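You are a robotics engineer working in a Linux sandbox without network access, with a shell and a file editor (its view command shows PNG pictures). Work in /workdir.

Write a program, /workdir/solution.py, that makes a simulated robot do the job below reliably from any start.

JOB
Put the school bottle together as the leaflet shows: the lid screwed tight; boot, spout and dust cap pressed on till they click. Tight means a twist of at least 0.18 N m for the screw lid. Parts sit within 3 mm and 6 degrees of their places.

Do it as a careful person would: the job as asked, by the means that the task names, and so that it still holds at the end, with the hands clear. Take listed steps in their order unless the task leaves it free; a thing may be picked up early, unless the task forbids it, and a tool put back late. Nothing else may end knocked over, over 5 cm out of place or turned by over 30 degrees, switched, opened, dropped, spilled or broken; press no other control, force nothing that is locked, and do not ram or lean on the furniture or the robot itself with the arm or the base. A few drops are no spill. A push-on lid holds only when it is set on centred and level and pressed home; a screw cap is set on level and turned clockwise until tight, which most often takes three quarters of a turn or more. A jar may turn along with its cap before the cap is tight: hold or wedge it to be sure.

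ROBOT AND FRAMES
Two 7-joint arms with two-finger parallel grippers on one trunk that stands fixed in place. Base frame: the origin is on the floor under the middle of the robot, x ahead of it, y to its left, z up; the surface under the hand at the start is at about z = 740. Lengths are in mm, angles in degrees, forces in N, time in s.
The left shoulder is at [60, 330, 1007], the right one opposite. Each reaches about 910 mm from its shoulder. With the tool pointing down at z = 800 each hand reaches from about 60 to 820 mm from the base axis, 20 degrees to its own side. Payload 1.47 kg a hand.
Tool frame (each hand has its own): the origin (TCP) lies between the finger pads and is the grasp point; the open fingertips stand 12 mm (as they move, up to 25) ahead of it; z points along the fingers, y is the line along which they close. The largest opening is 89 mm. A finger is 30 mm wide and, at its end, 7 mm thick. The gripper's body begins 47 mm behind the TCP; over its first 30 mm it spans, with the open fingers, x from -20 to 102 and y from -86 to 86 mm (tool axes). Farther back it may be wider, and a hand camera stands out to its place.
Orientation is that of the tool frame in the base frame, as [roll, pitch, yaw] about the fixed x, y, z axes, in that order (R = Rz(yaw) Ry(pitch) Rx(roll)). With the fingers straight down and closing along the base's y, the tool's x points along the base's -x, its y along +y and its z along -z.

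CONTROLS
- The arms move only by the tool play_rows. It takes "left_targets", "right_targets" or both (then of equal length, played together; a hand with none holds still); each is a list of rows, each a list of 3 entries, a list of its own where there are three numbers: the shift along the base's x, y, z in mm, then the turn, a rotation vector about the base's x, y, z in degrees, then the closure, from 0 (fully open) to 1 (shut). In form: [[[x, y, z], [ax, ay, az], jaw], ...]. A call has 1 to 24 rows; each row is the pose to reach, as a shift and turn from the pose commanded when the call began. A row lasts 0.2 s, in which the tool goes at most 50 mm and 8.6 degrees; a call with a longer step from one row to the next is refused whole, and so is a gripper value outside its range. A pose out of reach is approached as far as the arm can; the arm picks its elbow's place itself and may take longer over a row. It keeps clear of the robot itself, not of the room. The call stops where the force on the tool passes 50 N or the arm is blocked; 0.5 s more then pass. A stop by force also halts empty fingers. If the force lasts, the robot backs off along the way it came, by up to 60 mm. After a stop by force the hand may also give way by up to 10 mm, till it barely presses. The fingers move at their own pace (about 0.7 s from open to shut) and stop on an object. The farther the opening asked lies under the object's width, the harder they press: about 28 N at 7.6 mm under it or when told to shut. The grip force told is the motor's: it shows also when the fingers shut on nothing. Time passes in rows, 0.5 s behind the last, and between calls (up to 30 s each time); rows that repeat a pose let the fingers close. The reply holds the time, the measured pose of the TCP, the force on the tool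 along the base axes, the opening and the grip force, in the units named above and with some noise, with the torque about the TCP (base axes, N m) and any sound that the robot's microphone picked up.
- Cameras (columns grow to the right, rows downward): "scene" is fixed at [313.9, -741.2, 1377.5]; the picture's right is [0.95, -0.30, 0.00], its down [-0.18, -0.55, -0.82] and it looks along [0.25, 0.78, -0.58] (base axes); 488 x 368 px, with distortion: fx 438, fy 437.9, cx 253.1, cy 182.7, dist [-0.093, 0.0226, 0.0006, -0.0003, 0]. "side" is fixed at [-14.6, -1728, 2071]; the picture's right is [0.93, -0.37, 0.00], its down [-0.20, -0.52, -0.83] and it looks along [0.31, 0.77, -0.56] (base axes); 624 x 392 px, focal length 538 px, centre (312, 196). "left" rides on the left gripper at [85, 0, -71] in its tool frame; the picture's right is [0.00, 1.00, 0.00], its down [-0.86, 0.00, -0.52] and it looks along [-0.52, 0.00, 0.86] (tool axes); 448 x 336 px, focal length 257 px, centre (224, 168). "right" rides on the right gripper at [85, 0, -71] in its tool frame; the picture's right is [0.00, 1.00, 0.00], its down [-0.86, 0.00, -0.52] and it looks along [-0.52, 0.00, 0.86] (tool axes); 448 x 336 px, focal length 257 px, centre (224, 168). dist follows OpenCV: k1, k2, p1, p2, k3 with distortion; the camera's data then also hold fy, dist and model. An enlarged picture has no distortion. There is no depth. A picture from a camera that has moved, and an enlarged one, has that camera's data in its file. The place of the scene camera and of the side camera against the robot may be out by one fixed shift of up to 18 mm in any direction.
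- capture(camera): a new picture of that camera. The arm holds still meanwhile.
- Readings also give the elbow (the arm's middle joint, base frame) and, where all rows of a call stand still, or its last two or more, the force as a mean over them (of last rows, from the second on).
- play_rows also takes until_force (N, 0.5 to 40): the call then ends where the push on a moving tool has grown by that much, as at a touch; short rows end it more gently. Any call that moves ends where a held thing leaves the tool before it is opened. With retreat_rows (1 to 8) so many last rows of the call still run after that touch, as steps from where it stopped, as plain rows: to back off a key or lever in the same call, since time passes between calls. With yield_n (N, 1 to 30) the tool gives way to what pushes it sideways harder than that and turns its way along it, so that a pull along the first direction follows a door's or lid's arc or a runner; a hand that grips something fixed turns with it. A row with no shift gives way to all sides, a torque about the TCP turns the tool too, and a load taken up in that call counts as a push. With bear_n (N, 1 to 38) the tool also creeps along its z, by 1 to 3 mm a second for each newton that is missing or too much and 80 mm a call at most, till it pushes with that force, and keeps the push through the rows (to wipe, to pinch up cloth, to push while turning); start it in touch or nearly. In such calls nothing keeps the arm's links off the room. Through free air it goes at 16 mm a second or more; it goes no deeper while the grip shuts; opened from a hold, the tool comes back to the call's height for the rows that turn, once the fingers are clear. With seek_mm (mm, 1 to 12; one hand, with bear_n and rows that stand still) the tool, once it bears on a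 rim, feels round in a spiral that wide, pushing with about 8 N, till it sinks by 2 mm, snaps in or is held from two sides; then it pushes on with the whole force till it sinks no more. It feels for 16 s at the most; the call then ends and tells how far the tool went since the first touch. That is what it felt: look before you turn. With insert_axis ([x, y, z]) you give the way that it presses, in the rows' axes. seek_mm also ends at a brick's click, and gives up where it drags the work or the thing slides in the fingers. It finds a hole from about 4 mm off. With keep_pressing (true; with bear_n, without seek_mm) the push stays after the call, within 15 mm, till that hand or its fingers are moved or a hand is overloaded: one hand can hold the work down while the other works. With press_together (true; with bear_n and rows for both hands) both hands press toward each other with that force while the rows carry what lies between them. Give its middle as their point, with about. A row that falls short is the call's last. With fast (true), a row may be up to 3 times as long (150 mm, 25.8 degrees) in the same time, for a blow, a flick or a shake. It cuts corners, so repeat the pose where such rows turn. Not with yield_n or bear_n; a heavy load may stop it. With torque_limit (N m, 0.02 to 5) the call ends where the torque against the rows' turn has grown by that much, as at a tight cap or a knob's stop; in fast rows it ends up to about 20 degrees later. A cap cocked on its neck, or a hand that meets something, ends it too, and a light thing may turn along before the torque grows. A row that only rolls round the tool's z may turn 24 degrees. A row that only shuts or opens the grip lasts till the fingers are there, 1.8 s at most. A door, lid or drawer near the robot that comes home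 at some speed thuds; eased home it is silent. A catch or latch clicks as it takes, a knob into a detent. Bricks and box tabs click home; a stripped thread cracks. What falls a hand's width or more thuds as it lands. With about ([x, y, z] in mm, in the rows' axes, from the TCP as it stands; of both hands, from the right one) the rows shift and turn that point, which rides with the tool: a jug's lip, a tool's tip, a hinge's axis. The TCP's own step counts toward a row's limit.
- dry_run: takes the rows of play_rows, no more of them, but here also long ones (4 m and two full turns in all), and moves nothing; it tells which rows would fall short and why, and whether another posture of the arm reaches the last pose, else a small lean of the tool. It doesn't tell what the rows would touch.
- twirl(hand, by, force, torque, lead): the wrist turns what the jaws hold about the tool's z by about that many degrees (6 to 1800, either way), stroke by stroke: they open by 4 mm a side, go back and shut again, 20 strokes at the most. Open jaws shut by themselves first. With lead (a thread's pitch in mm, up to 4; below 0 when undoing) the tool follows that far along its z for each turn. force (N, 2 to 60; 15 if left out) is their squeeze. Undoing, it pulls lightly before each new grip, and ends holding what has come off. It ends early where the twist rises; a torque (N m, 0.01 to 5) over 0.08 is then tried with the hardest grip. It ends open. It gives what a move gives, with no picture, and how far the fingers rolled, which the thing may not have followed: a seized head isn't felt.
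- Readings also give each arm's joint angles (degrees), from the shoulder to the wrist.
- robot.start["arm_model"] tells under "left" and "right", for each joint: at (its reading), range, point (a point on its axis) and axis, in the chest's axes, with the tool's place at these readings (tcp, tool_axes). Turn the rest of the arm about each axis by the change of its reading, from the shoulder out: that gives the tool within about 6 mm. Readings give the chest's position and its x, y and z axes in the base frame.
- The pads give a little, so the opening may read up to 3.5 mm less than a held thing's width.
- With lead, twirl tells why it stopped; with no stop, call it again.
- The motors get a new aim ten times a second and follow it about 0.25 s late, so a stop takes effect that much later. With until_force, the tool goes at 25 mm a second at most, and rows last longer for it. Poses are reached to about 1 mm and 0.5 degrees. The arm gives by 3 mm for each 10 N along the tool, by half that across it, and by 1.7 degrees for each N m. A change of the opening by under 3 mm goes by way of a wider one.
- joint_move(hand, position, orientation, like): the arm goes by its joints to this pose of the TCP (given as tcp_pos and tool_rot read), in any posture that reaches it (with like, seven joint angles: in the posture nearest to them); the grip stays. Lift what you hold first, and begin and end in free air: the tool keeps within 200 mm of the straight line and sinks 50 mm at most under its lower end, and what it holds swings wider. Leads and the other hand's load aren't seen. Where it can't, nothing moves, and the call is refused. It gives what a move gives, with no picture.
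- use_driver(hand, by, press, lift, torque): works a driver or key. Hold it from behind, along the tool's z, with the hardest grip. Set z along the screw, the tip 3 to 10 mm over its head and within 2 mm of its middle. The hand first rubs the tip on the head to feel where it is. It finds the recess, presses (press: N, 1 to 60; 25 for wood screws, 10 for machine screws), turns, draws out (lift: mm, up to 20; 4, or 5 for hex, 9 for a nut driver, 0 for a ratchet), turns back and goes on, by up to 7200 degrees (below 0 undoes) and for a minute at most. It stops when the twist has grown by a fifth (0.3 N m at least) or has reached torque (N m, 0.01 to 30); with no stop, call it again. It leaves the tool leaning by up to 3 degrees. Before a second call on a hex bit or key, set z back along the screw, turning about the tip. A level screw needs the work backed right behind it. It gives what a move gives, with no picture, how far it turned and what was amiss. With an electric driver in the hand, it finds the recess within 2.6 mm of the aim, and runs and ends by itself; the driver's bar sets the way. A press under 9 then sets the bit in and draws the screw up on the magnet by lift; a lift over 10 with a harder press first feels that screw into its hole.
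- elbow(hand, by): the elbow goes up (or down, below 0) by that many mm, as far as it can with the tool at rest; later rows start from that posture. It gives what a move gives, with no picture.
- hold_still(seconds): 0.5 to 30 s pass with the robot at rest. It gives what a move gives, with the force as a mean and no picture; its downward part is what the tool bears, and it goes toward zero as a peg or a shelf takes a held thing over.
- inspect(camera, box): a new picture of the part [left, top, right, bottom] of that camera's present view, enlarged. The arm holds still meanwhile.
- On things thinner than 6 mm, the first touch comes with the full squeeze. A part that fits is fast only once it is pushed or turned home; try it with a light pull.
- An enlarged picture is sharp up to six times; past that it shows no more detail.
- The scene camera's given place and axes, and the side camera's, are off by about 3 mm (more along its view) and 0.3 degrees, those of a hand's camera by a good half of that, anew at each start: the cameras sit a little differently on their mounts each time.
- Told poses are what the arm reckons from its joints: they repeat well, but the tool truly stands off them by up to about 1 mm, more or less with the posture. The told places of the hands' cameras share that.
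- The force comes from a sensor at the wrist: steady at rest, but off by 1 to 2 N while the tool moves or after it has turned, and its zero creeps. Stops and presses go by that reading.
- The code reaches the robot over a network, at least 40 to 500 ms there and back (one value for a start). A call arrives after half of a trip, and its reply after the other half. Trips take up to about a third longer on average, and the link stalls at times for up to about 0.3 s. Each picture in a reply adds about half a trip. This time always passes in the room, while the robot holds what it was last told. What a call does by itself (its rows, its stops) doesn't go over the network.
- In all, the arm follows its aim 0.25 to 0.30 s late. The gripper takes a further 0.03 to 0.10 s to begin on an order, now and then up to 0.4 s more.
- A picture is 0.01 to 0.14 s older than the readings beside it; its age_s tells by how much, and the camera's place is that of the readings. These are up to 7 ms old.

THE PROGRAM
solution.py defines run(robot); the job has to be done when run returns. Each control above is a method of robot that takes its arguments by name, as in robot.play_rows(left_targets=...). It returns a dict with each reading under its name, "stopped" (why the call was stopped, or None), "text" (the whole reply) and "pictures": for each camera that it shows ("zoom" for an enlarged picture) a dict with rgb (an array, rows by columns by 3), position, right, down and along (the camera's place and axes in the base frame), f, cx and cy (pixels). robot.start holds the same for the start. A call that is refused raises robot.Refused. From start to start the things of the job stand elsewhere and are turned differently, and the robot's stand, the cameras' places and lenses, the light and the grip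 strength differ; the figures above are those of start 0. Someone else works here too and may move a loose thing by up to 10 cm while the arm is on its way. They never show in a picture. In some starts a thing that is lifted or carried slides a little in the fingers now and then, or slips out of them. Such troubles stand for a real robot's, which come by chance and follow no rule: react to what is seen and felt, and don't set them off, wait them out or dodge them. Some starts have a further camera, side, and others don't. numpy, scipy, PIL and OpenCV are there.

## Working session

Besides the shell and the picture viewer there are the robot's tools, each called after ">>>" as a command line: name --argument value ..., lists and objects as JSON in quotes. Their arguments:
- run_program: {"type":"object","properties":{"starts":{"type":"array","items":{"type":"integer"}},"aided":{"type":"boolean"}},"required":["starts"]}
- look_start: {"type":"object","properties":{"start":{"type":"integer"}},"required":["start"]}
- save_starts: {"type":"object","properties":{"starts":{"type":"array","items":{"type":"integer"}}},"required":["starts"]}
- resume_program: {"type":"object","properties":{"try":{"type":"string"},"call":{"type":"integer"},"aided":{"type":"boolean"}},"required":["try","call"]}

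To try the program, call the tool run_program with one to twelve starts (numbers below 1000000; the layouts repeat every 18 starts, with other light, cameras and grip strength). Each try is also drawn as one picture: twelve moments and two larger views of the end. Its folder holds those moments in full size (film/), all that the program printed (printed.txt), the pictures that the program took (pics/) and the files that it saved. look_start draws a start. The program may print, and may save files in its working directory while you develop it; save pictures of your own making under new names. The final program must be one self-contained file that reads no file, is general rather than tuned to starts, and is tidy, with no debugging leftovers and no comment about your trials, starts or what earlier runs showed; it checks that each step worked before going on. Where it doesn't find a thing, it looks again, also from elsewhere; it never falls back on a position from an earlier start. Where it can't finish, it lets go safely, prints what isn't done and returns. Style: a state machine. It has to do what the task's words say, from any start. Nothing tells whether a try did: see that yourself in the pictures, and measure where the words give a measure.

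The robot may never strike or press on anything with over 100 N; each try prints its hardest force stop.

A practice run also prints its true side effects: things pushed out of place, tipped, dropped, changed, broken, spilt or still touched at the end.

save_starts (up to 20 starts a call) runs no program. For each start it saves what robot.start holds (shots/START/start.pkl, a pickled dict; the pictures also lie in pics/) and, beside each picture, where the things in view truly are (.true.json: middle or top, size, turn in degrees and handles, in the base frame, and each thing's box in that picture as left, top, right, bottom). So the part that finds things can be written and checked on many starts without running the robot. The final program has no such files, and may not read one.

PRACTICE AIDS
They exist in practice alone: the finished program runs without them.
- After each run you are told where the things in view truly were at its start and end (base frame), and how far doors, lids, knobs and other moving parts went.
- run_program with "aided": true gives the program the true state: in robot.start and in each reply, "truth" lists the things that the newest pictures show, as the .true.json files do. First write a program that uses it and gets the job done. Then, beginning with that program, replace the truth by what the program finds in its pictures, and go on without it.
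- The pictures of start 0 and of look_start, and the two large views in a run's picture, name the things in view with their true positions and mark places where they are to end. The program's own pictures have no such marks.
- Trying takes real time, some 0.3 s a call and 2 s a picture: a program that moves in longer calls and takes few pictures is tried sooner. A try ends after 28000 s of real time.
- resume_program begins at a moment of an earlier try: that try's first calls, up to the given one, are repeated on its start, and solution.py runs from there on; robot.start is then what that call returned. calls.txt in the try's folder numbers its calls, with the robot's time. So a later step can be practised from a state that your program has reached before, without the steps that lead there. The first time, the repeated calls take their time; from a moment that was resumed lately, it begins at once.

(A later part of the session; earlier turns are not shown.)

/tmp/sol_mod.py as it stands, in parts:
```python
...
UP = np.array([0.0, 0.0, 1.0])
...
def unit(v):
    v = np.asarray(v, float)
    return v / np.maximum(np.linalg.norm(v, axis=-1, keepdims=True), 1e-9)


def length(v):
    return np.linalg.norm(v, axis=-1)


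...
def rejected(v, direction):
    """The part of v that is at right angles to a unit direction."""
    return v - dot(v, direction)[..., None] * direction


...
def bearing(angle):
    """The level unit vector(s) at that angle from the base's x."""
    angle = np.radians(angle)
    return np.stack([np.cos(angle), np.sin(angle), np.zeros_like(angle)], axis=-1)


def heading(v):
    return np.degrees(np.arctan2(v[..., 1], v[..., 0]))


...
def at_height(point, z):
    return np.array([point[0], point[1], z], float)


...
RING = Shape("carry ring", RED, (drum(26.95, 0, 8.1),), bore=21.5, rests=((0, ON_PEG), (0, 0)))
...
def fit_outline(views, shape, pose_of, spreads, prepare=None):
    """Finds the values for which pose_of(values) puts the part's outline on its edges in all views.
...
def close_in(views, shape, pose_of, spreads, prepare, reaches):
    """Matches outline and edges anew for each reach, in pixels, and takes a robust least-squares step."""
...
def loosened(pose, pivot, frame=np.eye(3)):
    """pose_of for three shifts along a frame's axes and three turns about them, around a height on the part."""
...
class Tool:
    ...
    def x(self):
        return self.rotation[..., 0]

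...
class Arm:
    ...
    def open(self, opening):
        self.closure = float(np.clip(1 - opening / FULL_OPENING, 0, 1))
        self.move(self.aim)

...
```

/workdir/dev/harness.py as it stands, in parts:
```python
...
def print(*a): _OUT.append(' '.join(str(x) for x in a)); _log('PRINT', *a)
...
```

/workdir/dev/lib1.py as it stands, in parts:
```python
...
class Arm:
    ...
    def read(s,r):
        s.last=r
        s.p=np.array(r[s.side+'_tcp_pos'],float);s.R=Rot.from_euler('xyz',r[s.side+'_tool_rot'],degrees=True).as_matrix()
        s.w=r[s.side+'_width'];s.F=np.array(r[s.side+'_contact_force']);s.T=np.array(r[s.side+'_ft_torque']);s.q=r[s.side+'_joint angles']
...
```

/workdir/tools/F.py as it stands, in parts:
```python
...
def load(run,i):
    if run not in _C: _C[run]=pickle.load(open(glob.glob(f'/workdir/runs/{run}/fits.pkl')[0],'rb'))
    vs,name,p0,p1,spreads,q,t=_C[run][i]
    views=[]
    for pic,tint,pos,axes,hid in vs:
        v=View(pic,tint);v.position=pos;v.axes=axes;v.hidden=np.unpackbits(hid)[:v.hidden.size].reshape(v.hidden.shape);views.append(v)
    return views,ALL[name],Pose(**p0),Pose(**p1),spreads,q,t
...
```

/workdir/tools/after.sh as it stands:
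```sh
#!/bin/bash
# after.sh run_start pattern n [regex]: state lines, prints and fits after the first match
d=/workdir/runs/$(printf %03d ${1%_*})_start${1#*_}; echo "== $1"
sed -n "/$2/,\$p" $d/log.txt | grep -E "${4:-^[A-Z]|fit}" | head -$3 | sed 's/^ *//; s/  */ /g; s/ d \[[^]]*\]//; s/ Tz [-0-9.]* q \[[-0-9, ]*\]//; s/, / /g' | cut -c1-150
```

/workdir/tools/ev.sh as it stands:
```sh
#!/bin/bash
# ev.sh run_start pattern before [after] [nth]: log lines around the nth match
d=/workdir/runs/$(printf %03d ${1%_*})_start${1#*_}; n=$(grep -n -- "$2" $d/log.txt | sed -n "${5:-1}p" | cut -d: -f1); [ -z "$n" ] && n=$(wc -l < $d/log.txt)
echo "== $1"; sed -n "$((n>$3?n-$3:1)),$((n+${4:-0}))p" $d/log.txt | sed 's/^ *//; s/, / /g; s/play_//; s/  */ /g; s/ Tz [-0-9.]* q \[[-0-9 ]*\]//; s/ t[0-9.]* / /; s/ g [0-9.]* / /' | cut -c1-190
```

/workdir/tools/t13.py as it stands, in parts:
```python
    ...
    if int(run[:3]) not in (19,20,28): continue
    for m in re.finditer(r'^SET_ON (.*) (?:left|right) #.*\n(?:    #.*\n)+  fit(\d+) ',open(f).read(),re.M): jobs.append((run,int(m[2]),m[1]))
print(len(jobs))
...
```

>>> run_program --starts '[105,111,112,113,114,115,116,117,118,119,120,121]' --aided true

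```text
start 105: the program ran to its end; ended at 779 s after 590 calls; force stops 0; side effects: none; picture: runs/034_start105/film.png
truly, at the start (base frame, mm): bottle boot middle [415.0, -25.0, 753.0], turned -71.0 degrees; carry ring middle [449.0, -178.0, 762.0], turned -180.0 degrees; drinking straw middle [496.0, -280.0, 753.0], turned -34.0 degrees; sealing ring middle [538.0, -178.0, 760.0], turned 90.0 degrees; school bottle middle [586.0, -45.0, 813.0], turned 72.0 degrees; screw lid middle [425.0, 90.0, 761.0], turned -118.0 degrees; drinking spout middle [488.0, -44.0, 755.0], turned -81.0 degrees; dust cap middle [604.0, 40.0, 764.0], turned 72.0 degrees; drying stand middle [533.0, -178.0, 770.0], turned -90.0 degrees
truly, at the end (base frame, mm): bottle boot middle [390.0, -81.0, 753.0], turned -120.0 degrees; carry ring middle [375.0, -81.0, 871.0], turned 179.0 degrees; drinking straw middle [390.0, -80.0, 837.0], turned -177.0 degrees; sealing ring middle [390.0, -80.0, 896.0], turned -152.0 degrees; school bottle middle [390.0, -81.0, 818.0], turned 32.0 degrees; screw lid middle [390.0, -81.0, 897.0], turned 9.0 degrees; drinking spout middle [390.0, -81.0, 924.0], turned 159.0 degrees; dust cap middle [604.0, 40.0, 764.0], turned 72.0 degrees
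GRASP: the lid is not seen where it was; The lid bears 0.49 N m.; GRASP: the dust cap is not seen where it was x6; APPROACH: the dust cap is not seen where it was x2; Not done: dust cap.

start 111: the program ran to its end; ended at 505 s after 387 calls; force stops 0; side effects: none; picture: runs/034_start111/film.png
truly, at the start (base frame, mm): bottle boot middle [488.0, 103.0, 753.0], turned -91.0 degrees; carry ring middle [489.0, -260.0, 762.0], turned -180.0 degrees; drinking straw middle [481.0, -351.0, 753.0], turned -81.0 degrees; sealing ring middle [578.0, -260.0, 760.0], turned 90.0 degrees; school bottle middle [606.0, -63.0, 813.0], turned 45.0 degrees; screw lid middle [585.0, 34.0, 761.0], turned 174.0 degrees; drinking spout middle [470.0, -110.0, 755.0], turned 7.0 degrees; dust cap middle [555.0, -148.0, 764.0], turned 178.0 degrees; drying stand middle [573.0, -260.0, 770.0], turned -90.0 degrees; plait tassel middle [723.0, 272.0, 754.0], turned -90.0 degrees; moon ornament middle [716.0, 350.0, 750.0], turned -90.0 degrees; jewellery tray middle [763.0, 305.0, 745.0], turned -90.0 degrees; large head jewel middle [803.0, 265.0, 750.0], turned -90.0 degrees; medium medallion middle [808.0, 350.0, 750.0], turned -90.0 degrees
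truly, at the end (base frame, mm): bottle boot middle [487.0, 104.0, 753.0], turned -102.0 degrees; carry ring middle [473.0, 107.0, 871.0], turned 170.0 degrees; drinking straw middle [487.0, 104.0, 837.0], turned 139.0 degrees; sealing ring middle [486.0, 104.0, 896.0], turned -180.0 degrees; school bottle middle [487.0, 104.0, 818.0], turned -146.0 degrees; screw lid middle [487.0, 104.0, 897.0], turned -5.0 degrees; drinking spout middle [487.0, 104.0, 924.0], turned -129.0 degrees; dust cap middle [487.0, 104.0, 926.0], turned -141.0 degrees
The lid bears 0.39 N m.; The bottle is put together.

start 112: the program ran to its end; ended at 656 s after 395 calls; force stops 0; side effects: none; picture: runs/034_start112/film.png
truly, at the start (base frame, mm): bottle boot middle [472.0, -43.0, 753.0], turned 139.0 degrees; carry ring middle [407.0, -211.0, 762.0], turned -171.0 degrees; drinking straw middle [696.0, -98.0, 753.0], turned 158.0 degrees; sealing ring middle [495.0, -197.0, 760.0], turned 99.0 degrees; school bottle middle [752.0, -250.0, 813.0], turned -86.0 degrees; screw lid middle [638.0, 123.0, 761.0], turned -106.0 degrees; drinking spout middle [605.0, 8.0, 755.0], turned -143.0 degrees; dust cap middle [572.0, -66.0, 764.0], turned 174.0 degrees; drying stand middle [490.0, -197.0, 770.0], turned -81.0 degrees; plait tassel middle [723.0, 322.0, 754.0], turned -90.0 degrees
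truly, at the end (base frame, mm): bottle boot middle [472.0, -43.0, 753.0], turned 128.0 degrees; carry ring middle [459.0, -40.0, 871.0], turned 170.0 degrees; drinking straw middle [472.0, -42.0, 837.0], turned 147.0 degrees; sealing ring middle [472.0, -42.0, 896.0], turned 130.0 degrees; school bottle middle [472.0, -43.0, 818.0], turned 35.0 degrees; screw lid middle [472.0, -43.0, 897.0], turned -177.0 degrees; drinking spout middle [472.0, -42.0, 924.0], turned 37.0 degrees; dust cap middle [472.0, -42.0, 926.0], turned 44.0 degrees
The lid bears 0.27 N m.; The bottle is put together.

start 113: the program ran to its end; ended at 566 s after 422 calls; force stops 0; side effects: none; picture: runs/034_start113/film.png
truly, at the start (base frame, mm): bottle boot middle [346.0, -198.0, 753.0], turned 107.0 degrees; carry ring middle [452.0, -179.0, 762.0], turned -180.0 degrees; drinking straw middle [339.0, -47.0, 751.0], turned 62.0 degrees; sealing ring middle [541.0, -178.0, 760.0], turned 90.0 degrees; school bottle middle [567.0, 170.0, 813.0], turned 177.0 degrees; screw lid middle [338.0, 63.0, 761.0], turned -39.0 degrees; drinking spout middle [587.0, -41.0, 755.0], turned -49.0 degrees; dust cap middle [413.0, 175.0, 764.0], turned -66.0 degrees; drying stand middle [536.0, -178.0, 770.0], turned -90.0 degrees; clear cover middle [638.0, -635.0, 793.0], turned -90.0 degrees
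truly, at the end (base frame, mm): bottle boot middle [481.0, 48.0, 753.0], turned 157.0 degrees; carry ring middle [494.0, 47.0, 871.0], turned -9.0 degrees; drinking straw middle [480.0, 48.0, 837.0], turned -32.0 degrees; sealing ring middle [480.0, 48.0, 896.0], turned -179.0 degrees; school bottle middle [481.0, 48.0, 818.0], turned -44.0 degrees; screw lid middle [481.0, 48.0, 897.0], turned 151.0 degrees; drinking spout middle [481.0, 48.0, 924.0], turned 51.0 degrees; dust cap middle [481.0, 48.0, 926.0], turned -96.0 degrees
The lid bears 0.30 N m.; The bottle is put together.

start 114: the program ran to its end; ended at 702 s after 447 calls; force stops 0; side effects: none; picture: runs/034_start114/film.png
truly, at the start (base frame, mm): bottle boot middle [439.0, 237.0, 753.0], turned 26.0 degrees; carry ring middle [450.0, -145.0, 762.0], turned -175.0 degrees; drinking straw middle [634.0, -118.0, 753.0], turned -130.0 degrees; sealing ring middle [539.0, -136.0, 760.0], turned 95.0 degrees; school bottle middle [433.0, 4.0, 813.0], turned 104.0 degrees; screw lid middle [718.0, 15.0, 761.0], turned 169.0 degrees; drinking spout middle [617.0, 116.0, 755.0], turned 74.0 degrees; dust cap middle [554.0, 87.0, 764.0], turned 176.0 degrees; drying stand middle [534.0, -137.0, 770.0], turned -85.0 degrees; bottle leaflet middle [883.0, 42.0, 873.0], turned -84.0 degrees
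truly, at the end (base frame, mm): bottle boot middle [443.0, 143.0, 753.0], turned -15.0 degrees; carry ring middle [430.0, 146.0, 871.0], turned 168.0 degrees; drinking straw middle [443.0, 143.0, 837.0], turned -46.0 degrees; sealing ring middle [443.0, 143.0, 896.0], turned -175.0 degrees; school bottle middle [443.0, 143.0, 818.0], turned -117.0 degrees; screw lid middle [443.0, 143.0, 897.0], turned -144.0 degrees; drinking spout middle [443.0, 143.0, 924.0], turned -85.0 degrees; dust cap middle [443.0, 143.0, 926.0], turned 16.0 degrees; heat knob middle [538.0, -660.0, 749.0], turned -40.0 degrees
The lid bears 0.29 N m.; PLAN: joint_move was refused: it found no way there; nothing moved; The bottle is put together.

start 115: the program ran to its end; ended at 667 s after 448 calls; force stops 0; side effects: none; picture: runs/034_start115/film.png
truly, at the start (base frame, mm): bottle boot middle [491.0, 42.0, 753.0], turned 83.0 degrees; carry ring middle [435.0, -106.0, 762.0], turned 174.0 degrees; drinking straw middle [608.0, 34.0, 753.0], turned -144.0 degrees; sealing ring middle [523.0, -116.0, 760.0], turned 84.0 degrees; school bottle middle [670.0, 237.0, 813.0], turned 154.0 degrees; screw lid middle [682.0, -73.0, 761.0], turned -71.0 degrees; drinking spout middle [531.0, 197.0, 755.0], turned 2.0 degrees; dust cap middle [361.0, 51.0, 764.0], turned -52.0 degrees; drying stand middle [518.0, -115.0, 770.0], turned -96.0 degrees; plait tassel middle [673.0, 422.0, 754.0], turned -90.0 degrees; moon ornament middle [666.0, 500.0, 750.0], turned -90.0 degrees; jewellery tray middle [713.0, 455.0, 745.0], turned -90.0 degrees
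truly, at the end (base frame, mm): bottle boot middle [410.0, 171.0, 753.0], turned -118.0 degrees; carry ring middle [424.0, 173.0, 871.0], turned 5.0 degrees; drinking straw middle [410.0, 172.0, 837.0], turned -95.0 degrees; sealing ring middle [410.0, 172.0, 896.0], turned -135.0 degrees; school bottle middle [410.0, 171.0, 818.0], turned -95.0 degrees; screw lid middle [410.0, 171.0, 897.0], turned 166.0 degrees; drinking spout middle [410.0, 171.0, 924.0], turned 142.0 degrees; dust cap middle [410.0, 171.0, 926.0], turned -102.0 degrees; heat knob middle [488.0, -660.0, 749.0], turned -40.0 degrees
APPROACH: the straw is not seen where it was; The lid bears 0.45 N m.; The bottle is put together.

start 116: the program ran to its end; ended at 786 s after 479 calls; force stops 0; side effects: none; picture: runs/034_start116/film.png
truly, at the start (base frame, mm): bottle boot middle [478.0, 146.0, 753.0], turned -139.0 degrees; carry ring middle [474.0, -141.0, 762.0], turned -166.0 degrees; drinking straw middle [628.0, -153.0, 763.0], turned 50.0 degrees; sealing ring middle [560.0, -119.0, 760.0], turned 105.0 degrees; school bottle middle [494.0, -4.0, 813.0], turned -87.0 degrees; screw lid middle [586.0, 87.0, 761.0], turned 155.0 degrees; drinking spout middle [360.0, 3.0, 755.0], turned -51.0 degrees; dust cap middle [671.0, 53.0, 764.0], turned 119.0 degrees; drying stand middle [555.0, -120.0, 770.0], turned -76.0 degrees; plait tassel middle [673.0, 422.0, 754.0], turned -90.0 degrees
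truly, at the end (base frame, mm): bottle boot middle [479.0, 148.0, 753.0], turned -145.0 degrees; carry ring middle [464.0, 150.0, 871.0], turned 172.0 degrees; drinking straw middle [478.0, 148.0, 837.0], turned 155.0 degrees; sealing ring middle [477.0, 148.0, 896.0], turned -176.0 degrees; school bottle middle [479.0, 148.0, 818.0], turned 36.0 degrees; screw lid middle [479.0, 148.0, 897.0], turned 87.0 degrees; drinking spout middle [479.0, 148.0, 924.0], turned 28.0 degrees; dust cap middle [479.0, 148.0, 926.0], turned -171.0 degrees; heat knob middle [488.0, -660.0, 749.0], turned -40.0 degrees
CARRY: stopped in row 9 (left hand): the held thing left the tool; GRASP: the fingers stopped at 0 mm, which is not the carry ring's width; The lid bears 0.31 N m.; The bottle is put together.

start 117: the program ran to its end; ended at 548 s after 424 calls; force stops 0; side effects: none; picture: runs/034_start117/film.png
truly, at the start (base frame, mm): bottle boot middle [626.0, -70.0, 753.0], turned 135.0 degrees; carry ring middle [486.0, -201.0, 762.0], turned 180.0 degrees; drinking straw middle [419.0, -270.0, 753.0], turned 65.0 degrees; sealing ring middle [575.0, -201.0, 760.0], turned 90.0 degrees; school bottle middle [513.0, -94.0, 813.0], turned -152.0 degrees; screw lid middle [430.0, -40.0, 761.0], turned -2.0 degrees; drinking spout middle [480.0, 50.0, 755.0], turned -135.0 degrees; dust cap middle [483.0, 128.0, 764.0], turned -43.0 degrees; drying stand middle [570.0, -201.0, 770.0], turned -90.0 degrees; plait tassel middle [673.0, 322.0, 754.0], turned -90.0 degrees
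truly, at the end (base frame, mm): bottle boot middle [587.0, -1.0, 753.0], turned -107.0 degrees; carry ring middle [573.0, 1.0, 871.0], turned 169.0 degrees; drinking straw middle [587.0, -1.0, 837.0], turned 140.0 degrees; sealing ring middle [587.0, -1.0, 896.0], turned 165.0 degrees; school bottle middle [587.0, -1.0, 818.0], turned 126.0 degrees; screw lid middle [587.0, -1.0, 897.0], turned 137.0 degrees; drinking spout middle [587.0, -1.0, 924.0], turned 175.0 degrees; dust cap middle [587.0, -1.0, 926.0], turned -63.0 degrees
The lid bears 0.33 N m.; The bottle is put together.

start 118: the program ran to its end; ended at 646 s after 476 calls; force stops 0; side effects: none; picture: runs/034_start118/film.png
truly, at the start (base frame, mm): bottle boot middle [551.0, 87.0, 753.0], turned 147.0 degrees; carry ring middle [423.0, -40.0, 762.0], turned -175.0 degrees; drinking straw middle [689.0, -118.0, 753.0], turned 41.0 degrees; sealing ring middle [512.0, -32.0, 760.0], turned 95.0 degrees; school bottle middle [693.0, 69.0, 813.0], turned 131.0 degrees; screw lid middle [707.0, 202.0, 761.0], turned -133.0 degrees; drinking spout middle [496.0, 163.0, 755.0], turned 81.0 degrees; dust cap middle [408.0, 93.0, 764.0], turned 32.0 degrees; drying stand middle [507.0, -33.0, 770.0], turned -85.0 degrees
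truly, at the end (base frame, mm): bottle boot middle [560.0, 70.0, 753.0], turned 100.0 degrees; carry ring middle [546.0, 72.0, 871.0], turned 173.0 degrees; drinking straw middle [560.0, 71.0, 837.0], turned 110.0 degrees; sealing ring middle [560.0, 71.0, 896.0], turned 123.0 degrees; school bottle middle [560.0, 70.0, 818.0], turned 120.0 degrees; screw lid middle [560.0, 70.0, 897.0], turned -152.0 degrees; drinking spout middle [560.0, 70.0, 924.0], turned -38.0 degrees; dust cap middle [560.0, 70.0, 926.0], turned 61.0 degrees; heat knob middle [538.0, -610.0, 749.0], turned -40.0 degrees
CALIBRATE: the views of the boot do not agree; The lid bears 0.28 N m.; The bottle is put together.

start 119: the program ran to its end; ended at 615 s after 454 calls; force stops 0; side effects: none; picture: runs/034_start119/film.png
truly, at the start (base frame, mm): bottle boot middle [522.0, 64.0, 753.0], turned 153.0 degrees; carry ring middle [507.0, -174.0, 762.0], turned 172.0 degrees; drinking straw middle [394.0, -126.0, 753.0], turned 16.0 degrees; sealing ring middle [595.0, -186.0, 760.0], turned 82.0 degrees; school bottle middle [643.0, -45.0, 813.0], turned 102.0 degrees; screw lid middle [431.0, 48.0, 761.0], turned -16.0 degrees; drinking spout middle [470.0, 191.0, 755.0], turned -177.0 degrees; dust cap middle [615.0, 156.0, 764.0], turned 10.0 degrees; drying stand middle [590.0, -185.0, 770.0], turned -98.0 degrees
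truly, at the end (base frame, mm): bottle boot middle [512.0, -52.0, 753.0], turned 120.0 degrees; carry ring middle [498.0, -55.0, 872.0], turned -169.0 degrees; drinking straw middle [511.0, -53.0, 838.0], turned -97.0 degrees; sealing ring middle [512.0, -53.0, 897.0], turned -138.0 degrees; school bottle middle [512.0, -53.0, 819.0], turned 90.0 degrees; screw lid middle [512.0, -53.0, 898.0], turned 52.0 degrees; drinking spout middle [512.0, -53.0, 925.0], turned 154.0 degrees; dust cap middle [512.0, -53.0, 927.0], turned -120.0 degrees
APPROACH: the straw is not seen where it was; The lid bears 0.45 N m.; The bottle is put together.

start 120: the program ran to its end; ended at 878 s after 470 calls; force stops 0; side effects: none; picture: runs/034_start120/film.png
truly, at the start (base frame, mm): bottle boot middle [550.0, 201.0, 753.0], turned 167.0 degrees; carry ring middle [426.0, -136.0, 762.0], turned -158.0 degrees; drinking straw middle [724.0, 42.0, 753.0], turned 0.0 degrees; sealing ring middle [509.0, -102.0, 760.0], turned 112.0 degrees; school bottle middle [557.0, 30.0, 813.0], turned -100.0 degrees; screw lid middle [422.0, 178.0, 761.0], turned -180.0 degrees; drinking spout middle [461.0, 94.0, 755.0], turned 29.0 degrees; dust cap middle [684.0, 184.0, 764.0], turned 104.0 degrees; drying stand middle [504.0, -104.0, 770.0], turned -68.0 degrees; plait tassel middle [723.0, 422.0, 754.0], turned -90.0 degrees; moon ornament middle [716.0, 500.0, 750.0], turned -90.0 degrees; jewellery tray middle [763.0, 455.0, 745.0], turned -90.0 degrees; large head jewel middle [803.0, 415.0, 750.0], turned -90.0 degrees
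truly, at the end (base frame, mm): bottle boot middle [418.0, -9.0, 753.0], turned 42.0 degrees; carry ring middle [404.0, -9.0, 871.0], turned 179.0 degrees; drinking straw middle [418.0, -9.0, 837.0], turned 42.0 degrees; sealing ring middle [418.0, -8.0, 896.0], turned -140.0 degrees; school bottle middle [418.0, -9.0, 818.0], turned -93.0 degrees; screw lid middle [418.0, -9.0, 897.0], turned 148.0 degrees; drinking spout middle [418.0, -9.0, 924.0], turned -92.0 degrees; dust cap middle [418.0, -9.0, 926.0], turned -66.0 degrees
CARRY: stopped in row 9 (right hand): the held thing left the tool; APPROACH: the lid is not seen where it was; The lid bears 0.42 N m.; The bottle is put together.

start 121: the program ran to its end; ended at 680 s after 437 calls; force stops 0; side effects: none; picture: runs/034_start121/film.png
truly, at the start (base frame, mm): bottle boot middle [623.0, -68.0, 753.0], turned 98.0 degrees; carry ring middle [476.0, -222.0, 762.0], turned -166.0 degrees; drinking straw middle [385.0, -111.0, 753.0], turned -51.0 degrees; sealing ring middle [563.0, -200.0, 760.0], turned 104.0 degrees; school bottle middle [582.0, 47.0, 813.0], turned 84.0 degrees; screw lid middle [441.0, 39.0, 761.0], turned -161.0 degrees; drinking spout middle [362.0, 138.0, 755.0], turned 121.0 degrees; dust cap middle [337.0, 28.0, 764.0], turned 110.0 degrees; plait tassel middle [673.0, 322.0, 754.0], turned -90.0 degrees; large head jewel middle [753.0, 315.0, 750.0], turned -90.0 degrees; jewellery tray middle [713.0, 355.0, 745.0], turned -90.0 degrees; moon ornament middle [666.0, 400.0, 750.0], turned -90.0 degrees; medium medallion middle [758.0, 400.0, 750.0], turned -90.0 degrees; drying stand middle [558.0, -202.0, 770.0], turned -76.0 degrees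; bottle leaflet middle [847.0, -31.0, 873.0], turned -86.0 degrees
truly, at the end (base frame, mm): bottle boot middle [512.0, -72.0, 753.0], turned -154.0 degrees; carry ring middle [526.0, -74.0, 871.0], turned -8.0 degrees; drinking straw middle [513.0, -73.0, 837.0], turned -129.0 degrees; sealing ring middle [512.0, -73.0, 896.0], turned -150.0 degrees; school bottle middle [512.0, -72.0, 818.0], turned -9.0 degrees; screw lid middle [512.0, -72.0, 897.0], turned -47.0 degrees; drinking spout middle [512.0, -72.0, 924.0], turned 61.0 degrees; dust cap middle [512.0, -72.0, 926.0], turned 50.0 degrees
APPROACH: the straw is not seen where it was; FIND_STACK: the parts that are put together are not seen standing; The lid bears 0.34 N m.; The bottle is put together.
```

```bash
cd /workdir; tools/after.sh 34_105 "^APPROACH lid" 7; tools/after.sh 34_105 "^APPROACH dust" 12; tools/ev.sh 34_114 "PRINT PLAN" 3 0; grep -B3 "PRINT PLAN" runs/034_start114/log.txt | grep -o "q \[.*\]"; for s in 115 119 121; do tools/ev.sh 34_$s "PRINT APPROACH" 2 0; done; tools/ev.sh 34_121 "PRINT FIND" 12 0; tools/ev.sh 34_119 "^CHECK bottle" 8 4
```

```text
== 34_105
APPROACH lid right #262 t309.2
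fit88 #267 lid q0.73 n168 at [423.8 88.1 760.4] tilt 0.0 err [-1.2 -1.9 -0.6] true tilt 0
fit89 #267 lid q0.73 n168 at [423.8 88.1 760.4] tilt 0.0 err [-1.2 -1.9 -0.6] true tilt 0
fit90 #267 lid q0.25 n206 at [421.4 93. 765.3] tilt 89.8 err [-3.6 3. 4.3] true tilt 0
fit91 #267 lid q0.22 n213 at [413.9 88.5 764.1] tilt 91.2 err [-11.1 -1.5 3.1] true tilt 0
fit92 #267 lid q0.34 n177 at [418.9 92.9 760.5] tilt 134.7 err [-6.1 2.9 -0.5] true tilt 0
fit93 #267 lid q0.28 n188 at [417. 88.8 761. ] tilt 136.9 err [-8. -1.2 0. ] true tilt 0
== 34_105
APPROACH dust cap right #395 t516.1
fit137 #399 dust cap q0.55 n221 at [603. 37.2 763.7] tilt 0.0 err [-1. -2.8 -0.3] true tilt 0
fit138 #399 dust cap q0.54 n222 at [603. 37.2 763.7] tilt 0.0 err [-1. -2.8 -0.3] true tilt 0
fit139 #399 dust cap q0.34 n222 at [602.4 36.1 763.7] tilt 88.7 err [-1.6 -3.9 -0.3] true tilt 0
fit140 #399 dust cap q0.37 n222 at [603.5 35.8 763.8] tilt 88.3 err [-0.5 -4.2 -0.2] true tilt 0
fit141 #399 dust cap q0.38 n200 at [602.2 35.5 763.8] tilt 180.0 err [-1.8 -4.5 -0.2] true tilt 0
GRASP dust cap right #399 t521.5
fit142 #402 dust cap q0.49 n221 at [603.4 36.6 763.6] tilt 0.0 err [-0.6 -3.4 -0.4] true tilt 0
fit143 #402 dust cap q0.46 n220 at [603.4 36.5 763.7] tilt 0.0 err [-0.6 -3.5 -0.3] true tilt 0
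fit144 #402 dust cap q0.38 n224 at [604.4 34.7 762.2] tilt 85.7 err [ 0.4 -5.3 -1.8] true tilt 0
fit145 #402 dust cap q0.38 n225 at [602.2 35.3 761.7] tilt 84.5 err [-1.8 -4.7 -2.3] true tilt 0
fit146 #402 dust cap q0.39 n230 at [602. 33.8 763.8] tilt 180.0 err [-2. -6.2 -0.2] true tilt 0
== 34_114
PLAN dust cap left #376 t593.1
#377 l 9 [299.9 470.0 1080.0] [179.9 -0.3 -69.7] w 44.9 F [0.0 0.0 0.2]
#378 l elbow0 [299.7 471.3 1079.3] [-180.0 0.1 -69.7] w 44.9 F [-0.6 1.2 -0.3] !! left hand out of reach approached as far as the arm can: row 1
PRINT PLAN: joint_move was refused: it found no way there; nothing moved
q [-150, 53, 145, 130, -27, 97, -66]
q [-174, 43, 157, 131, -15, 90, -81]
== 34_115
#178 l 3 [577.4 102.5 848.9] [179.8 1.0 -66.9] w 28.4 F [0.2 0.2 -0.3]
fit65 #179 straw q0.00 n199 at [606.2 35.2 753.3] tilt 82.3 d [0. 0. 0. 0. 0. 0.] err [-62.8 -5.8 0.3] true tilt 83
PRINT APPROACH: the straw is not seen where it was
== 34_119
#178 r 3 [437.1 -189.9 847.5] [-170.0 0.2 110.0] w 28.4 F [-0.1 0.2 0.3]
fit71 #179 straw q0.10 n203 at [ 381.4 -124.5 753.4] tilt 83.8 d [-14.3 1.3 -0.1 0.8 0.5 4.9] err [-6.6 76.5 0.4] true tilt 83
PRINT APPROACH: the straw is not seen where it was
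== 34_121
#174 l 3 [332.2 -166.9 849.0] [180.0 0.2 50.4] w 28.9 F [0.1 0.1 0.3]
fit71 #175 straw q0.13 n201 at [ 387. -104.5 753.4] tilt 82.8 d [ 6.6 5.2 -0.1 0.2 0.1 10. ] err [14. 69.5 0.4] true tilt 83
PRINT APPROACH: the straw is not seen where it was
== 34_121
fit71 #175 straw q0.13 n201 at [ 387. -104.5 753.4] tilt 82.8 d [ 6.6 5.2 -0.1 0.2 0.1 10. ] err [14. 69.5 0.4] true tilt 83
PRINT APPROACH: the straw is not seen where it was
RECOVER straw left #175 t270.2
#176 l 1 [332.2 -166.8 849.2] [180.0 0.2 50.4] w 28.9 F [0.1 0.1 0.6]
#177 l 1 [332.2 -166.8 849.2] [180.0 0.2 50.4] w 28.9 F [0.2 0.0 0.6]
#178 l 5 [333.0 -166.3 919.5] [179.9 0.2 50.4] w 28.9 F [0.0 0.0 0.2]
FIND_STACK straw left #178 t274.8
#179 l 1 [332.5 -165.7 935.2] [180.0 0.2 50.4] w 28.9 F [0.0 0.2 -0.2]
#180 l 8 [539.8 3.8 1050.1] [-179.8 0.3 80.1] w 28.9 F [-0.1 0.0 0.2]
fit72 #182 bottle's body q0.52 n178 at [507.2 -68.1 828.1] tilt 0.0 d [ -4.5 -21.1 0. 0. 0. 0. ] err [-1.8 1.9 -0.2] true tilt 0
#183 l 3 [469.8 -41.1 1050.1] [180.0 -0.1 69.9] w 28.9 F [0.4 0.1 0.3]
#185 l 2 [525.1 -65.6 1045.9] [170.8 4.0 69.7] w 28.9 F [0.0 0.2 0.4]
PRINT FIND_STACK: the parts that are put together are not seen standing
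== 34_119
#116 r 1 [509.0 -48.8 868.3] [180.0 -0.1 -100.0] w 56.1 F [-0.1 0.3 -1.5]
#117 r 1 [509.1 -48.8 866.7] [180.0 -0.1 -100.0] w 56.1 F [0.0 -0.1 -1.3]
#118 r 1 [509.3 -48.7 866.2] [180.0 -0.1 -100.0] w 56.1 F [-0.2 -0.2 0.8]
#119 r 1 [509.5 -48.4 866.0] [180.0 -0.1 -100.0] w 56.1 F [-0.5 -0.1 2.2]
#120 r 1 [509.5 -48.3 865.1] [179.8 -0.1 -100.0] w 56.1 F [-0.7 -0.3 4.6] !! heard: snap
#121 r 1 [509.3 -48.4 865.3] [179.9 -0.1 -100.0] w 56.1 F [-0.1 -0.1 1.1]
#122 r 1 [509.3 -48.4 865.1] [179.9 -0.1 -100.0] w 73.7 F [0.0 0.2 0.3]
#123 r 5 [509.7 -48.4 934.7] [179.9 -0.1 -100.0] w 73.7 F [0.1 0.1 -0.2]
CHECK bottle right #123 t162.6
#124 r 1 [509.0 -49.0 944.9] [179.9 -0.1 -100.0] w 73.7 F [-0.3 -0.2 -0.2]
#126 r 2 [510.0 21.0 946.2] [180.0 -0.1 -89.9] w 73.7 F [0.2 -0.1 0.2]
fit65 #127 bottle's mouth q0.93 n174 at [509.4 -48.8 889.2] tilt 1.6 d [ 0.4 0.1 -1.1 1.3 -1. -0. ] err [ 0.6 0.8 -1.4] true tilt 0
PLAN carry ring right #127 t164.7
```

```bash
cd /workdir; for f in runs/034_*/log.txt runs/028_start105/log.txt; do echo -n "$(basename $(dirname $f) | sed 's/.*start//'): "; sed -n '/^CALIBRATE/,/^SURVEY/p' $f | grep fit | sed 's/.*#[0-9]* //; s/ n[0-9]* at \[[^]]*\] tilt [0-9.]* d \[ *[-0-9.]* *[-0-9.]* *[-0-9.]* *[-0-9.]* *[-0-9.]* *[-0-9.]*/ [/; s/ true.*//; s/  */ /g' | head -2 | tr '\n' '|'; echo; done; cd tools; python3 F.py -l 34_105:137,142,88 34_121:72
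```

```text
105: boot q0.73 [ -0.8 -0.7 -5.4 -0.3 -0.1 -0.1] err [-1.6 -0.8 -0.1]|boot q1.00 [ 1.9 -1. 2.1 0.1 -0. -0.2] err [ 0.7 0.6 -0.1]|
111: boot q1.00 [ -0.7 -1.4 2.8 0.1 0.1 -0.1] err [ 0.4 -1.4 -0.2]|boot q0.97 [ -0.6 -0.4 -2.3 -0.2 0.3 -0.2] err [ 0.8 -0.1 -0.2]|
112: boot q1.00 [ -0.2 -1.5 1.1 0.1 -0. 0.1] err [-0.1 0.6 -0.1]|boot q1.00 [ -1.3 -1.1 1.5 0. 0.2 -0. ] err [-0.6 -1. -0.1]|
113: dust cap q0.93 [ -0.6 -2. 2.4 -0.1 0.2 0.3] err [-1.1 -0.2 -0.1]|boot q1.00 [ -0.1 0.4 0.9 -0.1 0. 0.1] err [ 0.7 0.4 -0.1]|
114: sealing ring q1.00 [ -1.2 -1.2 -0.2 -0. 0.1 -0.1] err [-0.4 -0.9 -0.3]|dust cap q0.96 [ -1.1 -0. 1.1 0. 0. -0. ] err [ 0.9 1.3 -0.2]|
115: dust cap q0.98 [ -0.9 -2. -0.4 -0.1 -0.1 0.1] err [ 0.1 -0.4 -0.2]|sealing ring q1.00 [ -1.3 0.2 1.3 -0. 0. 0.4] err [ 0.2 1.2 -0.3]|
116: sealing ring q0.75 [ -0.9 -2.1 0.3 0.2 0.1 0.1] err [-0.2 1.8 -0.3]|boot q1.00 [ -0.3 -1.2 -0.4 -0. -0.2 0.2] err [-0.1 0.3 -0.1]|
117: dust cap q0.97 [ 1.1 0. 0.1 0.1 -0.1 0. ] err [-0.3 0.7 -0.3]|dust cap q0.97 [ 0.7 0.6 -2.6 -0. -0.1 0.1] err [ 0.4 -1.2 -0.3]|
118: boot q0.21 [ -0.5 1.5 1.4 -0. -0. -0. ] err [-68.1 13. -0.2]|dust cap q0.93 [ 0.8 -1.5 -3.8 0.1 -0.2 0.2] err [-0.9 1.2 -0.3]|
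119: sealing ring q1.00 [ 0.1 -0.3 -1.2 -0. 0.2 -0.1] err [-0.3 -0.3 -0.4]|boot q0.99 [ -0.3 0.3 -1.6 0. 0. -0. ] err [ 0.6 0.4 -0.2]|
120: lid q0.96 [ -1.1 0.2 -1. -0.1 -0.1 0. ] err [ 0.7 0.6 -0.5]|dust cap q0.97 [ 2.6 0. 0.1 0.1 0.2 -0.2] err [-0.3 -0.5 -0.2]|
121: dust cap q0.92 [ -1.6 -0.1 0.7 -0.2 0.1 0.1] err [-1.2 -0.2 -0.3]|lid q0.97 [ 1.6 1.5 -2.6 -0.1 -0.2 0.2] err [-0. 1.2 -0.6]|
105: boot q0.85 [ -0.4 -0.2 -5.6 -0.2 -0.2 -0.2] err [-1.6 -0.8 -0.1]|boot q0.98 [ 1.8 -1.3 2.2 0. -0.1 0. ] err [ 0.7 0.5 -0.1]|
```

View /workdir/view/a.png

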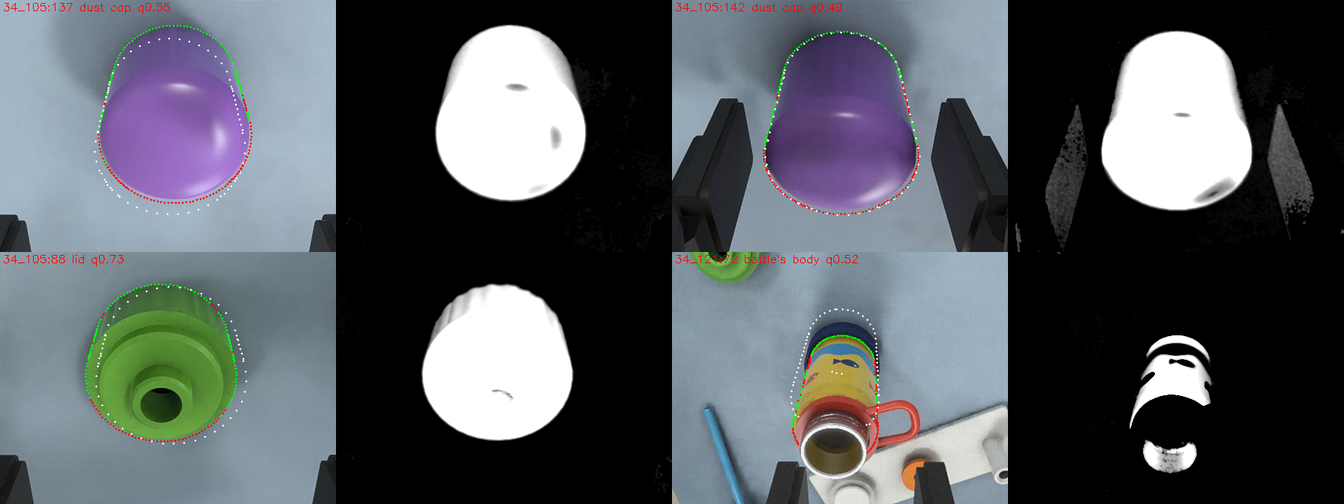

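```bash
cd /workdir; sed -n '/^CALIBRATE/,/fit/p' runs/034_start105/log.txt | head -22 | sed 's/ w [0-9.]* g .* q / q /; s/  */ /g; s/, / /g' | cut -c1-150; cd tools; cat > t14.py <<'E'
from F import *
import re
for run in ('034_start105','028_start105','034_start116'):
    s=open(f'/workdir/runs/{run}/log.txt').read(); i=int(re.search(r'fit(\d+)',s[s.index('CALIBRATE'):])[1]); print(run,i)
    vs,sh,p0,p1,sp,q,t=load(run,i)
    for v in vs:
        v.remount(np.zeros(6)); f=fit_outline([v],sh,loosened(p0,0),(20,20,20,.05,.05,.05)); f=fit_outline([v],sh,loosened(f.pose,0),(20,20,20,.05,.05,.05))
        e=f.pose.foot-at_height(t['centre'],p0.foot[2]); print(round(f.quality,2),f.count,e,'cam',-e@v.axes,'dist',round(length(f.pose.foot-v.position)))
    def remount(x):
        for v in vs:v.remount(x[6:])
    for reaches in ((9,6,4,3,3),(30,20,12,7,4,3,3)):
      for spr in (sp,sp[:6]+(4,4,8,.4,.4,.4)):
        f=close_in(vs,sh,loosened(p0,0),np.array(spr),remount,reaches); print(round(f.quality,2),f.values[[0,1,2,6,7,8,9,10,11]])
E
python3 t14.py
```

```text
CALIBRATE boot right #18 t25.5
 #19 t29.4 r play_9 [399.6 11.1 923.1] [-179.6 0.0 -69.8] q [-22 13 71 118 -15 57 126]
 #21 t30.7 r play_3 [409.9 -16.1 832.5] [-179.8 0.0 -69.8] q [-17 22 60 126 -27 45 131]
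 #22 t32.1 r elbow0 [410.2 -17.2 833.1] [-179.9 -0.1 -69.8] q [16 12 25 127 -8 41 117] !! right hand out of reach approached as far as the arm can: ro
 #24 t36.4 r play_14 [405.8 -31.2 832.1] [-179.9 0.2 39.9] q [3 11 37 129 -10 41 8]
 #26 t39.9 r play_14 [422.1 -30.2 832.5] [180.0 0.2 150.1] q [-13 19 54 126 -22 44 -94]
 #27 t41.0 r elbow0 [421.9 -30.0 832.3] [-180.0 0.2 150.0] q [-6 16 47 126 -18 43 -97] !! right hand out of reach approached as far as the arm can: ro
 #29 t42.5 r play_4 [394.7 -18.5 968.0] [179.9 0.0 160.0] q [-11 -3 53 119 3 62 -119]
 fit26 #30 boot q0.73 n841 at [413.4 -25.8 752.9] tilt 0.0 d [-0.2 -0.1 -0. -0. 0. 0. -0.8 -0.7 -5.4 -0.3 -0.1 -0.1] err [-1.6 -0.8 -0.1] true tilt 0
034_start105 26
1.0 166 [-3.45  1.67 -3.74] cam [-2.69 -0.43 -4.61] dist 263
0.96 167 [-3.44  0.49 -5.37] cam [-3.08  1.35 -5.44] dist 187
1.0 168 [-2.97 -3.36 -5.13] cam [-0.69 -1.14 -6.68] dist 186
1.0 170 [ 1.31 -1.19 -4.58] cam [ 0.38  0.91 -4.81] dist 185
1.0 169 [ 0.41 -0.01 -4.35] cam [-0.12  1.91 -3.93] dist 322
0.73 [-0.23 -0.1  -0.04 -0.8  -0.71 -5.44 -0.3  -0.09 -0.07]
0.72 [-0.17 -0.08 -0.   -0.69 -0.96 -5.58 -0.37 -0.12  0.01]
0.73 [-0.24 -0.1  -0.04 -0.8  -0.71 -5.44 -0.3  -0.09 -0.07]
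0.72 [-0.17 -0.08 -0.   -0.69 -0.96 -5.58 -0.37 -0.12  0.01]
028_start105 26
1.0 168 [-3.68  1.82 -3.71] cam [-2.82 -0.61 -4.72] dist 263
0.97 170 [-3.45  1.16 -5.29] cam [-2.83  0.79 -5.72] dist 188
1.0 167 [-2.96 -3.32 -5.21] cam [-0.66 -1.06 -6.74] dist 186
1.0 167 [ 1.3  -1.24 -4.82] cam [ 0.41  1.01 -5.02] dist 185
1.0 168 [ 0.76  0.23 -4.38] cam [-0.47  1.74 -4.07] dist 322
0.85 [-0.39  0.35 -0.04 -0.39 -0.24 -5.56 -0.2  -0.21 -0.22]
0.85 [-0.37  0.34 -0.   -0.23 -0.31 -5.65 -0.22 -0.27 -0.12]
0.85 [-0.39  0.35 -0.04 -0.39 -0.24 -5.56 -0.2  -0.21 -0.22]
0.85 [-0.37  0.34 -0.   -0.24 -0.31 -5.65 -0.22 -0.27 -0.13]
034_start116 26
0.9 114 [-0.25  3.39  1.74] cam [-0.25 -3.8  -0.27] dist 246
0.9 107 [-0.79  4.03  1.78] cam [-0.78 -4.36 -0.58] dist 171
0.83 109 [-2.15  0.49  1.66] cam [ 1.18 -2.45  0.47] dist 171
0.91 109 [1.94 0.91 1.76] cam [-1.95 -1.68  1.04] dist 170
0.88 111 [2.26 0.14 1.45] cam [-1.56 -2.15  0.39] dist 306
0.75 [-0.77  2.25  0.03 -0.94 -2.13  0.28  0.22  0.1   0.14]
0.75 [-0.76  2.26  0.01 -0.91 -2.11  0.32  0.23  0.08  0.24]
0.75 [-0.77  2.25  0.03 -0.94 -2.13  0.28  0.22  0.1   0.15]
0.75 [-0.76  2.26  0.01 -0.92 -2.11  0.32  0.23  0.08  0.24]
```

```bash
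cd /workdir/tools; cat > t15.py <<'E'
from F import *
import re
run='034_start105'
s=open(f'/workdir/runs/{run}/log.txt').read(); seen=set()
load(run,0)
for m in re.finditer(r'fit(\d+) #(\d+) (boot|lid|dust cap|sealing ring) q(\S+) .*tilt 0.0 d',s):
    if float(m[4])<0.4 or (m[2],m[3]) in seen: continue
    seen.add((m[2],m[3]))
    vs,sh,p0,p1,sp,q,t=load(run,int(m[1]))
    if len(vs)>1 or int(m[2])>450: continue
    v=vs[0]; side='R' if (v.told_axes.T@(v.position-v.told_position))[2]<-3 else 'L'
    if side=='L':continue
    v.remount(np.zeros(6)); f=fit_outline([v],sh,loosened(p1,0),(20,20,20,.05,.05,.05)); f=fit_outline([v],sh,loosened(f.pose,0),(20,20,20,.05,.05,.05))
    e=f.pose.foot-at_height(t['centre'],p0.foot[2]); print(m[2],m[3],m[4],round(f.quality,2),e,'cam',-e@v.axes,'dist',round(length(f.pose.foot-v.position)),'yaw',round(heading(-v.axes[:,2])))
E
python3 t15.py
```

```text
230 sealing ring 1.00 1.0 [-4.3  -2.05 -5.74] cam [-1.28 -0.95 -7.28] dist 192 yaw 10
233 sealing ring 1.00 1.0 [-3.96 -2.3  -5.19] cam [-1.59 -0.99 -6.67] dist 136 yaw 10
267 lid 0.73 0.96 [ 2.09 -1.84 -6.41] cam [ 1.02  1.11 -6.82] dist 196 yaw 160
270 lid 0.53 0.96 [ 2.47 -2.18 -6.3 ] cam [ 1.27  0.62 -6.96] dist 142 yaw 161
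278 sealing ring 1.00 0.99 [ 1.16 -1.6  -5.91] cam [ 0.79  1.52 -5.99] dist 284 yaw 150
295 lid 0.88 0.91 [-3.75 -0.35 -6.  ] cam [-3.07  1.25 -6.26] dist 197 yaw -49
298 lid 0.81 0.98 [-3.62 -0.46 -5.83] cam [-3.08  1.36 -6.  ] dist 141 yaw -50
304 sealing ring 1.00 1.0 [-2.22  1.1  -5.2 ] cam [-2.22  1.77 -5.01] dist 149 yaw -90
377 lid 0.70 0.96 [-1.22  1.52 -6.27] cam [-1.45  2.15 -6.03] dist 172 yaw -100
399 dust cap 0.55 0.97 [-1.43  0.53 -7.45] cam [-1.54  3.62 -6.51] dist 207 yaw -101
402 dust cap 0.49 0.99 [-0.78  0.47 -6.98] cam [-0.9   3.33 -6.14] dist 151 yaw -101
426 dust cap 0.55 0.97 [-3.33 -0.06 -7.62] cam [-2.89  2.58 -7.36] dist 207 yaw -60
447 dust cap 0.55 0.96 [-3.33  0.09 -7.31] cam [-2.83  2.31 -7.16] dist 207 yaw -60
450 dust cap 0.41 0.95 [-3.07 -0.31 -7.22] cam [-2.8   2.67 -6.84] dist 151 yaw -60
```

```bash
cd /workdir/tools; cat > t16.py <<'E'
from F import *
import re,collections
from multiprocessing import Pool
def one(run):
    out=[];state=None;seen=set()
    for l in open(f'/workdir/runs/{run}/log.txt'):
        if l[0].isupper() and not l.startswith('PRINT'): state=l.split()[0]; side=l.split()[-3]
        m=re.match(r'  fit(\d+) #(\d+) (.*) q(\S+) ',l)
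        if not m or state not in ('APPROACH','GRASP','CARRY') or (state,m[3]) in seen or float(m[4])<.4: continue
        seen.add((state,m[3]))
        vs,sh,p0,p1,sp,q,t=load(run,int(m[1]))
        if p0.tilt>1 or not t: continue
        f=fit_outline(vs,sh,loosened(p0,sh.middle),sp[:2]+(2,)+sp[3:])
        c=np.array(t['centre'])-(14*bearing(t['yaw']) if sh is RING else 0); u=unit(rejected(-vs[0].axes[:,2],UP))
        out.append((run,side,state,m[3],q,f.quality,f.values[2],(p1.foot-c)@u,(f.pose.foot-c)@u))
    return out
runs=[f.split('/')[-2] for f in sorted(glob.glob('/workdir/runs/0*/log.txt')) if int(f.split('/')[-2][:3]) in (20,28,34)]
R=sum(Pool(4).map(one,runs),[]); G=collections.defaultdict(list)
for r in R: G[r[3],r[2]].append(r[4:])
for k,v in sorted(G.items()):
    v=np.array(v); print(k,len(v),'qmin',v[:,:2].min(0),'q',v[:,:2].mean(0),'dz/old/new mean',v[:,2:].mean(0),'sd',v[:,2:].std(0))
for run in runs[-12:]: print(run,' '.join(f"{r[1][0]}{r[3][:3]}{r[6]:.1f}" for r in R if r[0]==run and r[2]=='GRASP'))
E
python3 t16.py
```

```text
('boot', 'APPROACH') 23 qmin [0.97 0.96] q [1. 1.] dz/old/new mean [0.06 0.22 0.24] sd [0.36 0.54 0.53]
('boot', 'CARRY') 36 qmin [0.97 0.97] q [1. 1.] dz/old/new mean [0.28 0.02 0.05] sd [0.27 0.83 0.82]
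('boot', 'GRASP') 23 qmin [0.98 0.98] q [0.99 1.  ] dz/old/new mean [0.01 0.23 0.23] sd [0.26 0.47 0.46]
('bottle', 'APPROACH') 36 qmin [0.58 0.58] q [0.71 0.71] dz/old/new mean [-0.36  0.24  0.17] sd [0.28 0.82 0.81]
('bottle', 'GRASP') 36 qmin [0.66 0.68] q [0.74 0.76] dz/old/new mean [-0.51  0.19  0.08] sd [0.3  0.82 0.8 ]
("bottle's mouth", 'CARRY') 35 qmin [0.87 0.86] q [0.99 0.99] dz/old/new mean [-0.42 -0.   -0.08] sd [0.33 0.65 0.65]
('carry ring', 'APPROACH') 36 qmin [0.86 0.85] q [0.9 0.9] dz/old/new mean [ 0.06 -0.01  0.02] sd [0.38 0.65 0.69]
('carry ring', 'GRASP') 36 qmin [0.87 0.87] q [0.9 0.9] dz/old/new mean [ 0.05 -0.08 -0.05] sd [0.23 0.65 0.65]
('dust cap', 'APPROACH') 33 qmin [0.55 0.89] q [0.9  0.95] dz/old/new mean [-0.51  0.15 -0.03] sd [0.71 0.84 0.78]
('dust cap', 'GRASP') 32 qmin [0.49 0.81] q [0.92 0.96] dz/old/new mean [-0.26  0.15  0.05] sd [0.48 0.89 0.79]
('lid', 'APPROACH') 33 qmin [0.73 0.9 ] q [0.93 0.96] dz/old/new mean [-0.12 -0.26 -0.31] sd [0.53 0.78 0.77]
('lid', 'CARRY') 33 qmin [0.68 0.92] q [0.92 0.96] dz/old/new mean [-0.99  0.24  0.15] sd [0.41 0.78 0.79]
('lid', 'GRASP') 33 qmin [0.53 0.89] q [0.94 0.96] dz/old/new mean [ 0.03 -0.26 -0.22] sd [0.41 0.75 0.76]
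('sealing ring', 'APPROACH') 34 qmin [0.97 0.99] q [1. 1.] dz/old/new mean [ 0.02 -0.23 -0.23] sd [0.38 0.78 0.81]
('sealing ring', 'CARRY') 33 qmin [0.9  0.95] q [0.99 1.  ] dz/old/new mean [0.28 0.1  0.14] sd [0.36 0.82 0.8 ]
('sealing ring', 'GRASP') 34 qmin [0.7  0.98] q [0.99 1.  ] dz/old/new mean [ 0.19 -0.23 -0.14] sd [0.33 0.76 0.83]
('spout', 'APPROACH') 33 qmin [0.89 0.91] q [0.97 0.98] dz/old/new mean [0.06 0.46 0.47] sd [0.5  1.6  1.59]
('spout', 'GRASP') 33 qmin [0.67 0.68] q [0.95 0.96] dz/old/new mean [-0.11  0.14  0.04] sd [0.39 0.54 0.57]
("straw's flange", 'CARRY') 33 qmin [0.58 0.96] q [0.84 0.99] dz/old/new mean [1.38 0.15 0.41] sd [0.34 0.78 0.77]
034_start105 lboo-0.0 lbot-0.6 lcar0.1 rsea-0.3 rlid-1.5 rspo-1.5 rdus-2.2
034_start111 rbot-0.7 rcar-0.0 rsea-0.0 rlid-0.4 lspo-0.0 ldus-0.1
034_start112 rbot-1.2 lcar-0.0 lsea0.2 llid-0.2 lspo-0.4 ldus-0.1
034_start113 lboo-0.2 lbot-0.8 lcar-0.2 lsea0.5 rlid0.9 lspo-0.1 rdus0.2
034_start114 rboo-0.1 rbot-0.2 lcar0.1 lsea0.6 llid0.4 lspo0.3 rdus-0.4
034_start115 rboo0.3 lbot-0.7 lcar-0.1 lsea-0.0 rlid0.2 rspo0.3 rdus-0.0
034_start116 rbot-0.5 lcar0.1 rsea0.1 rlid0.1 lspo-0.3 ldus-0.4
034_start117 rboo0.5 rbot-0.4 lcar0.4 rsea0.5 rlid0.1 rspo0.2 rdus0.2
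034_start118 rboo-0.0 lbot-0.4 lcar0.1 rsea0.3 llid0.1 rspo0.1 rdus-0.2
034_start119 rboo-0.0 rbot-0.8 lcar-0.2 rsea0.2 rlid-0.0 rspo-0.2 ldus-0.3
034_start120 rboo0.2 rbot-0.4 lcar0.2 lsea0.2 rlid-0.0 rspo0.5 ldus0.0
034_start121 lboo-0.2 lbot-0.4 lcar-0.2 rsea0.1 rlid0.0 rspo-0.4 rdus-0.3
```

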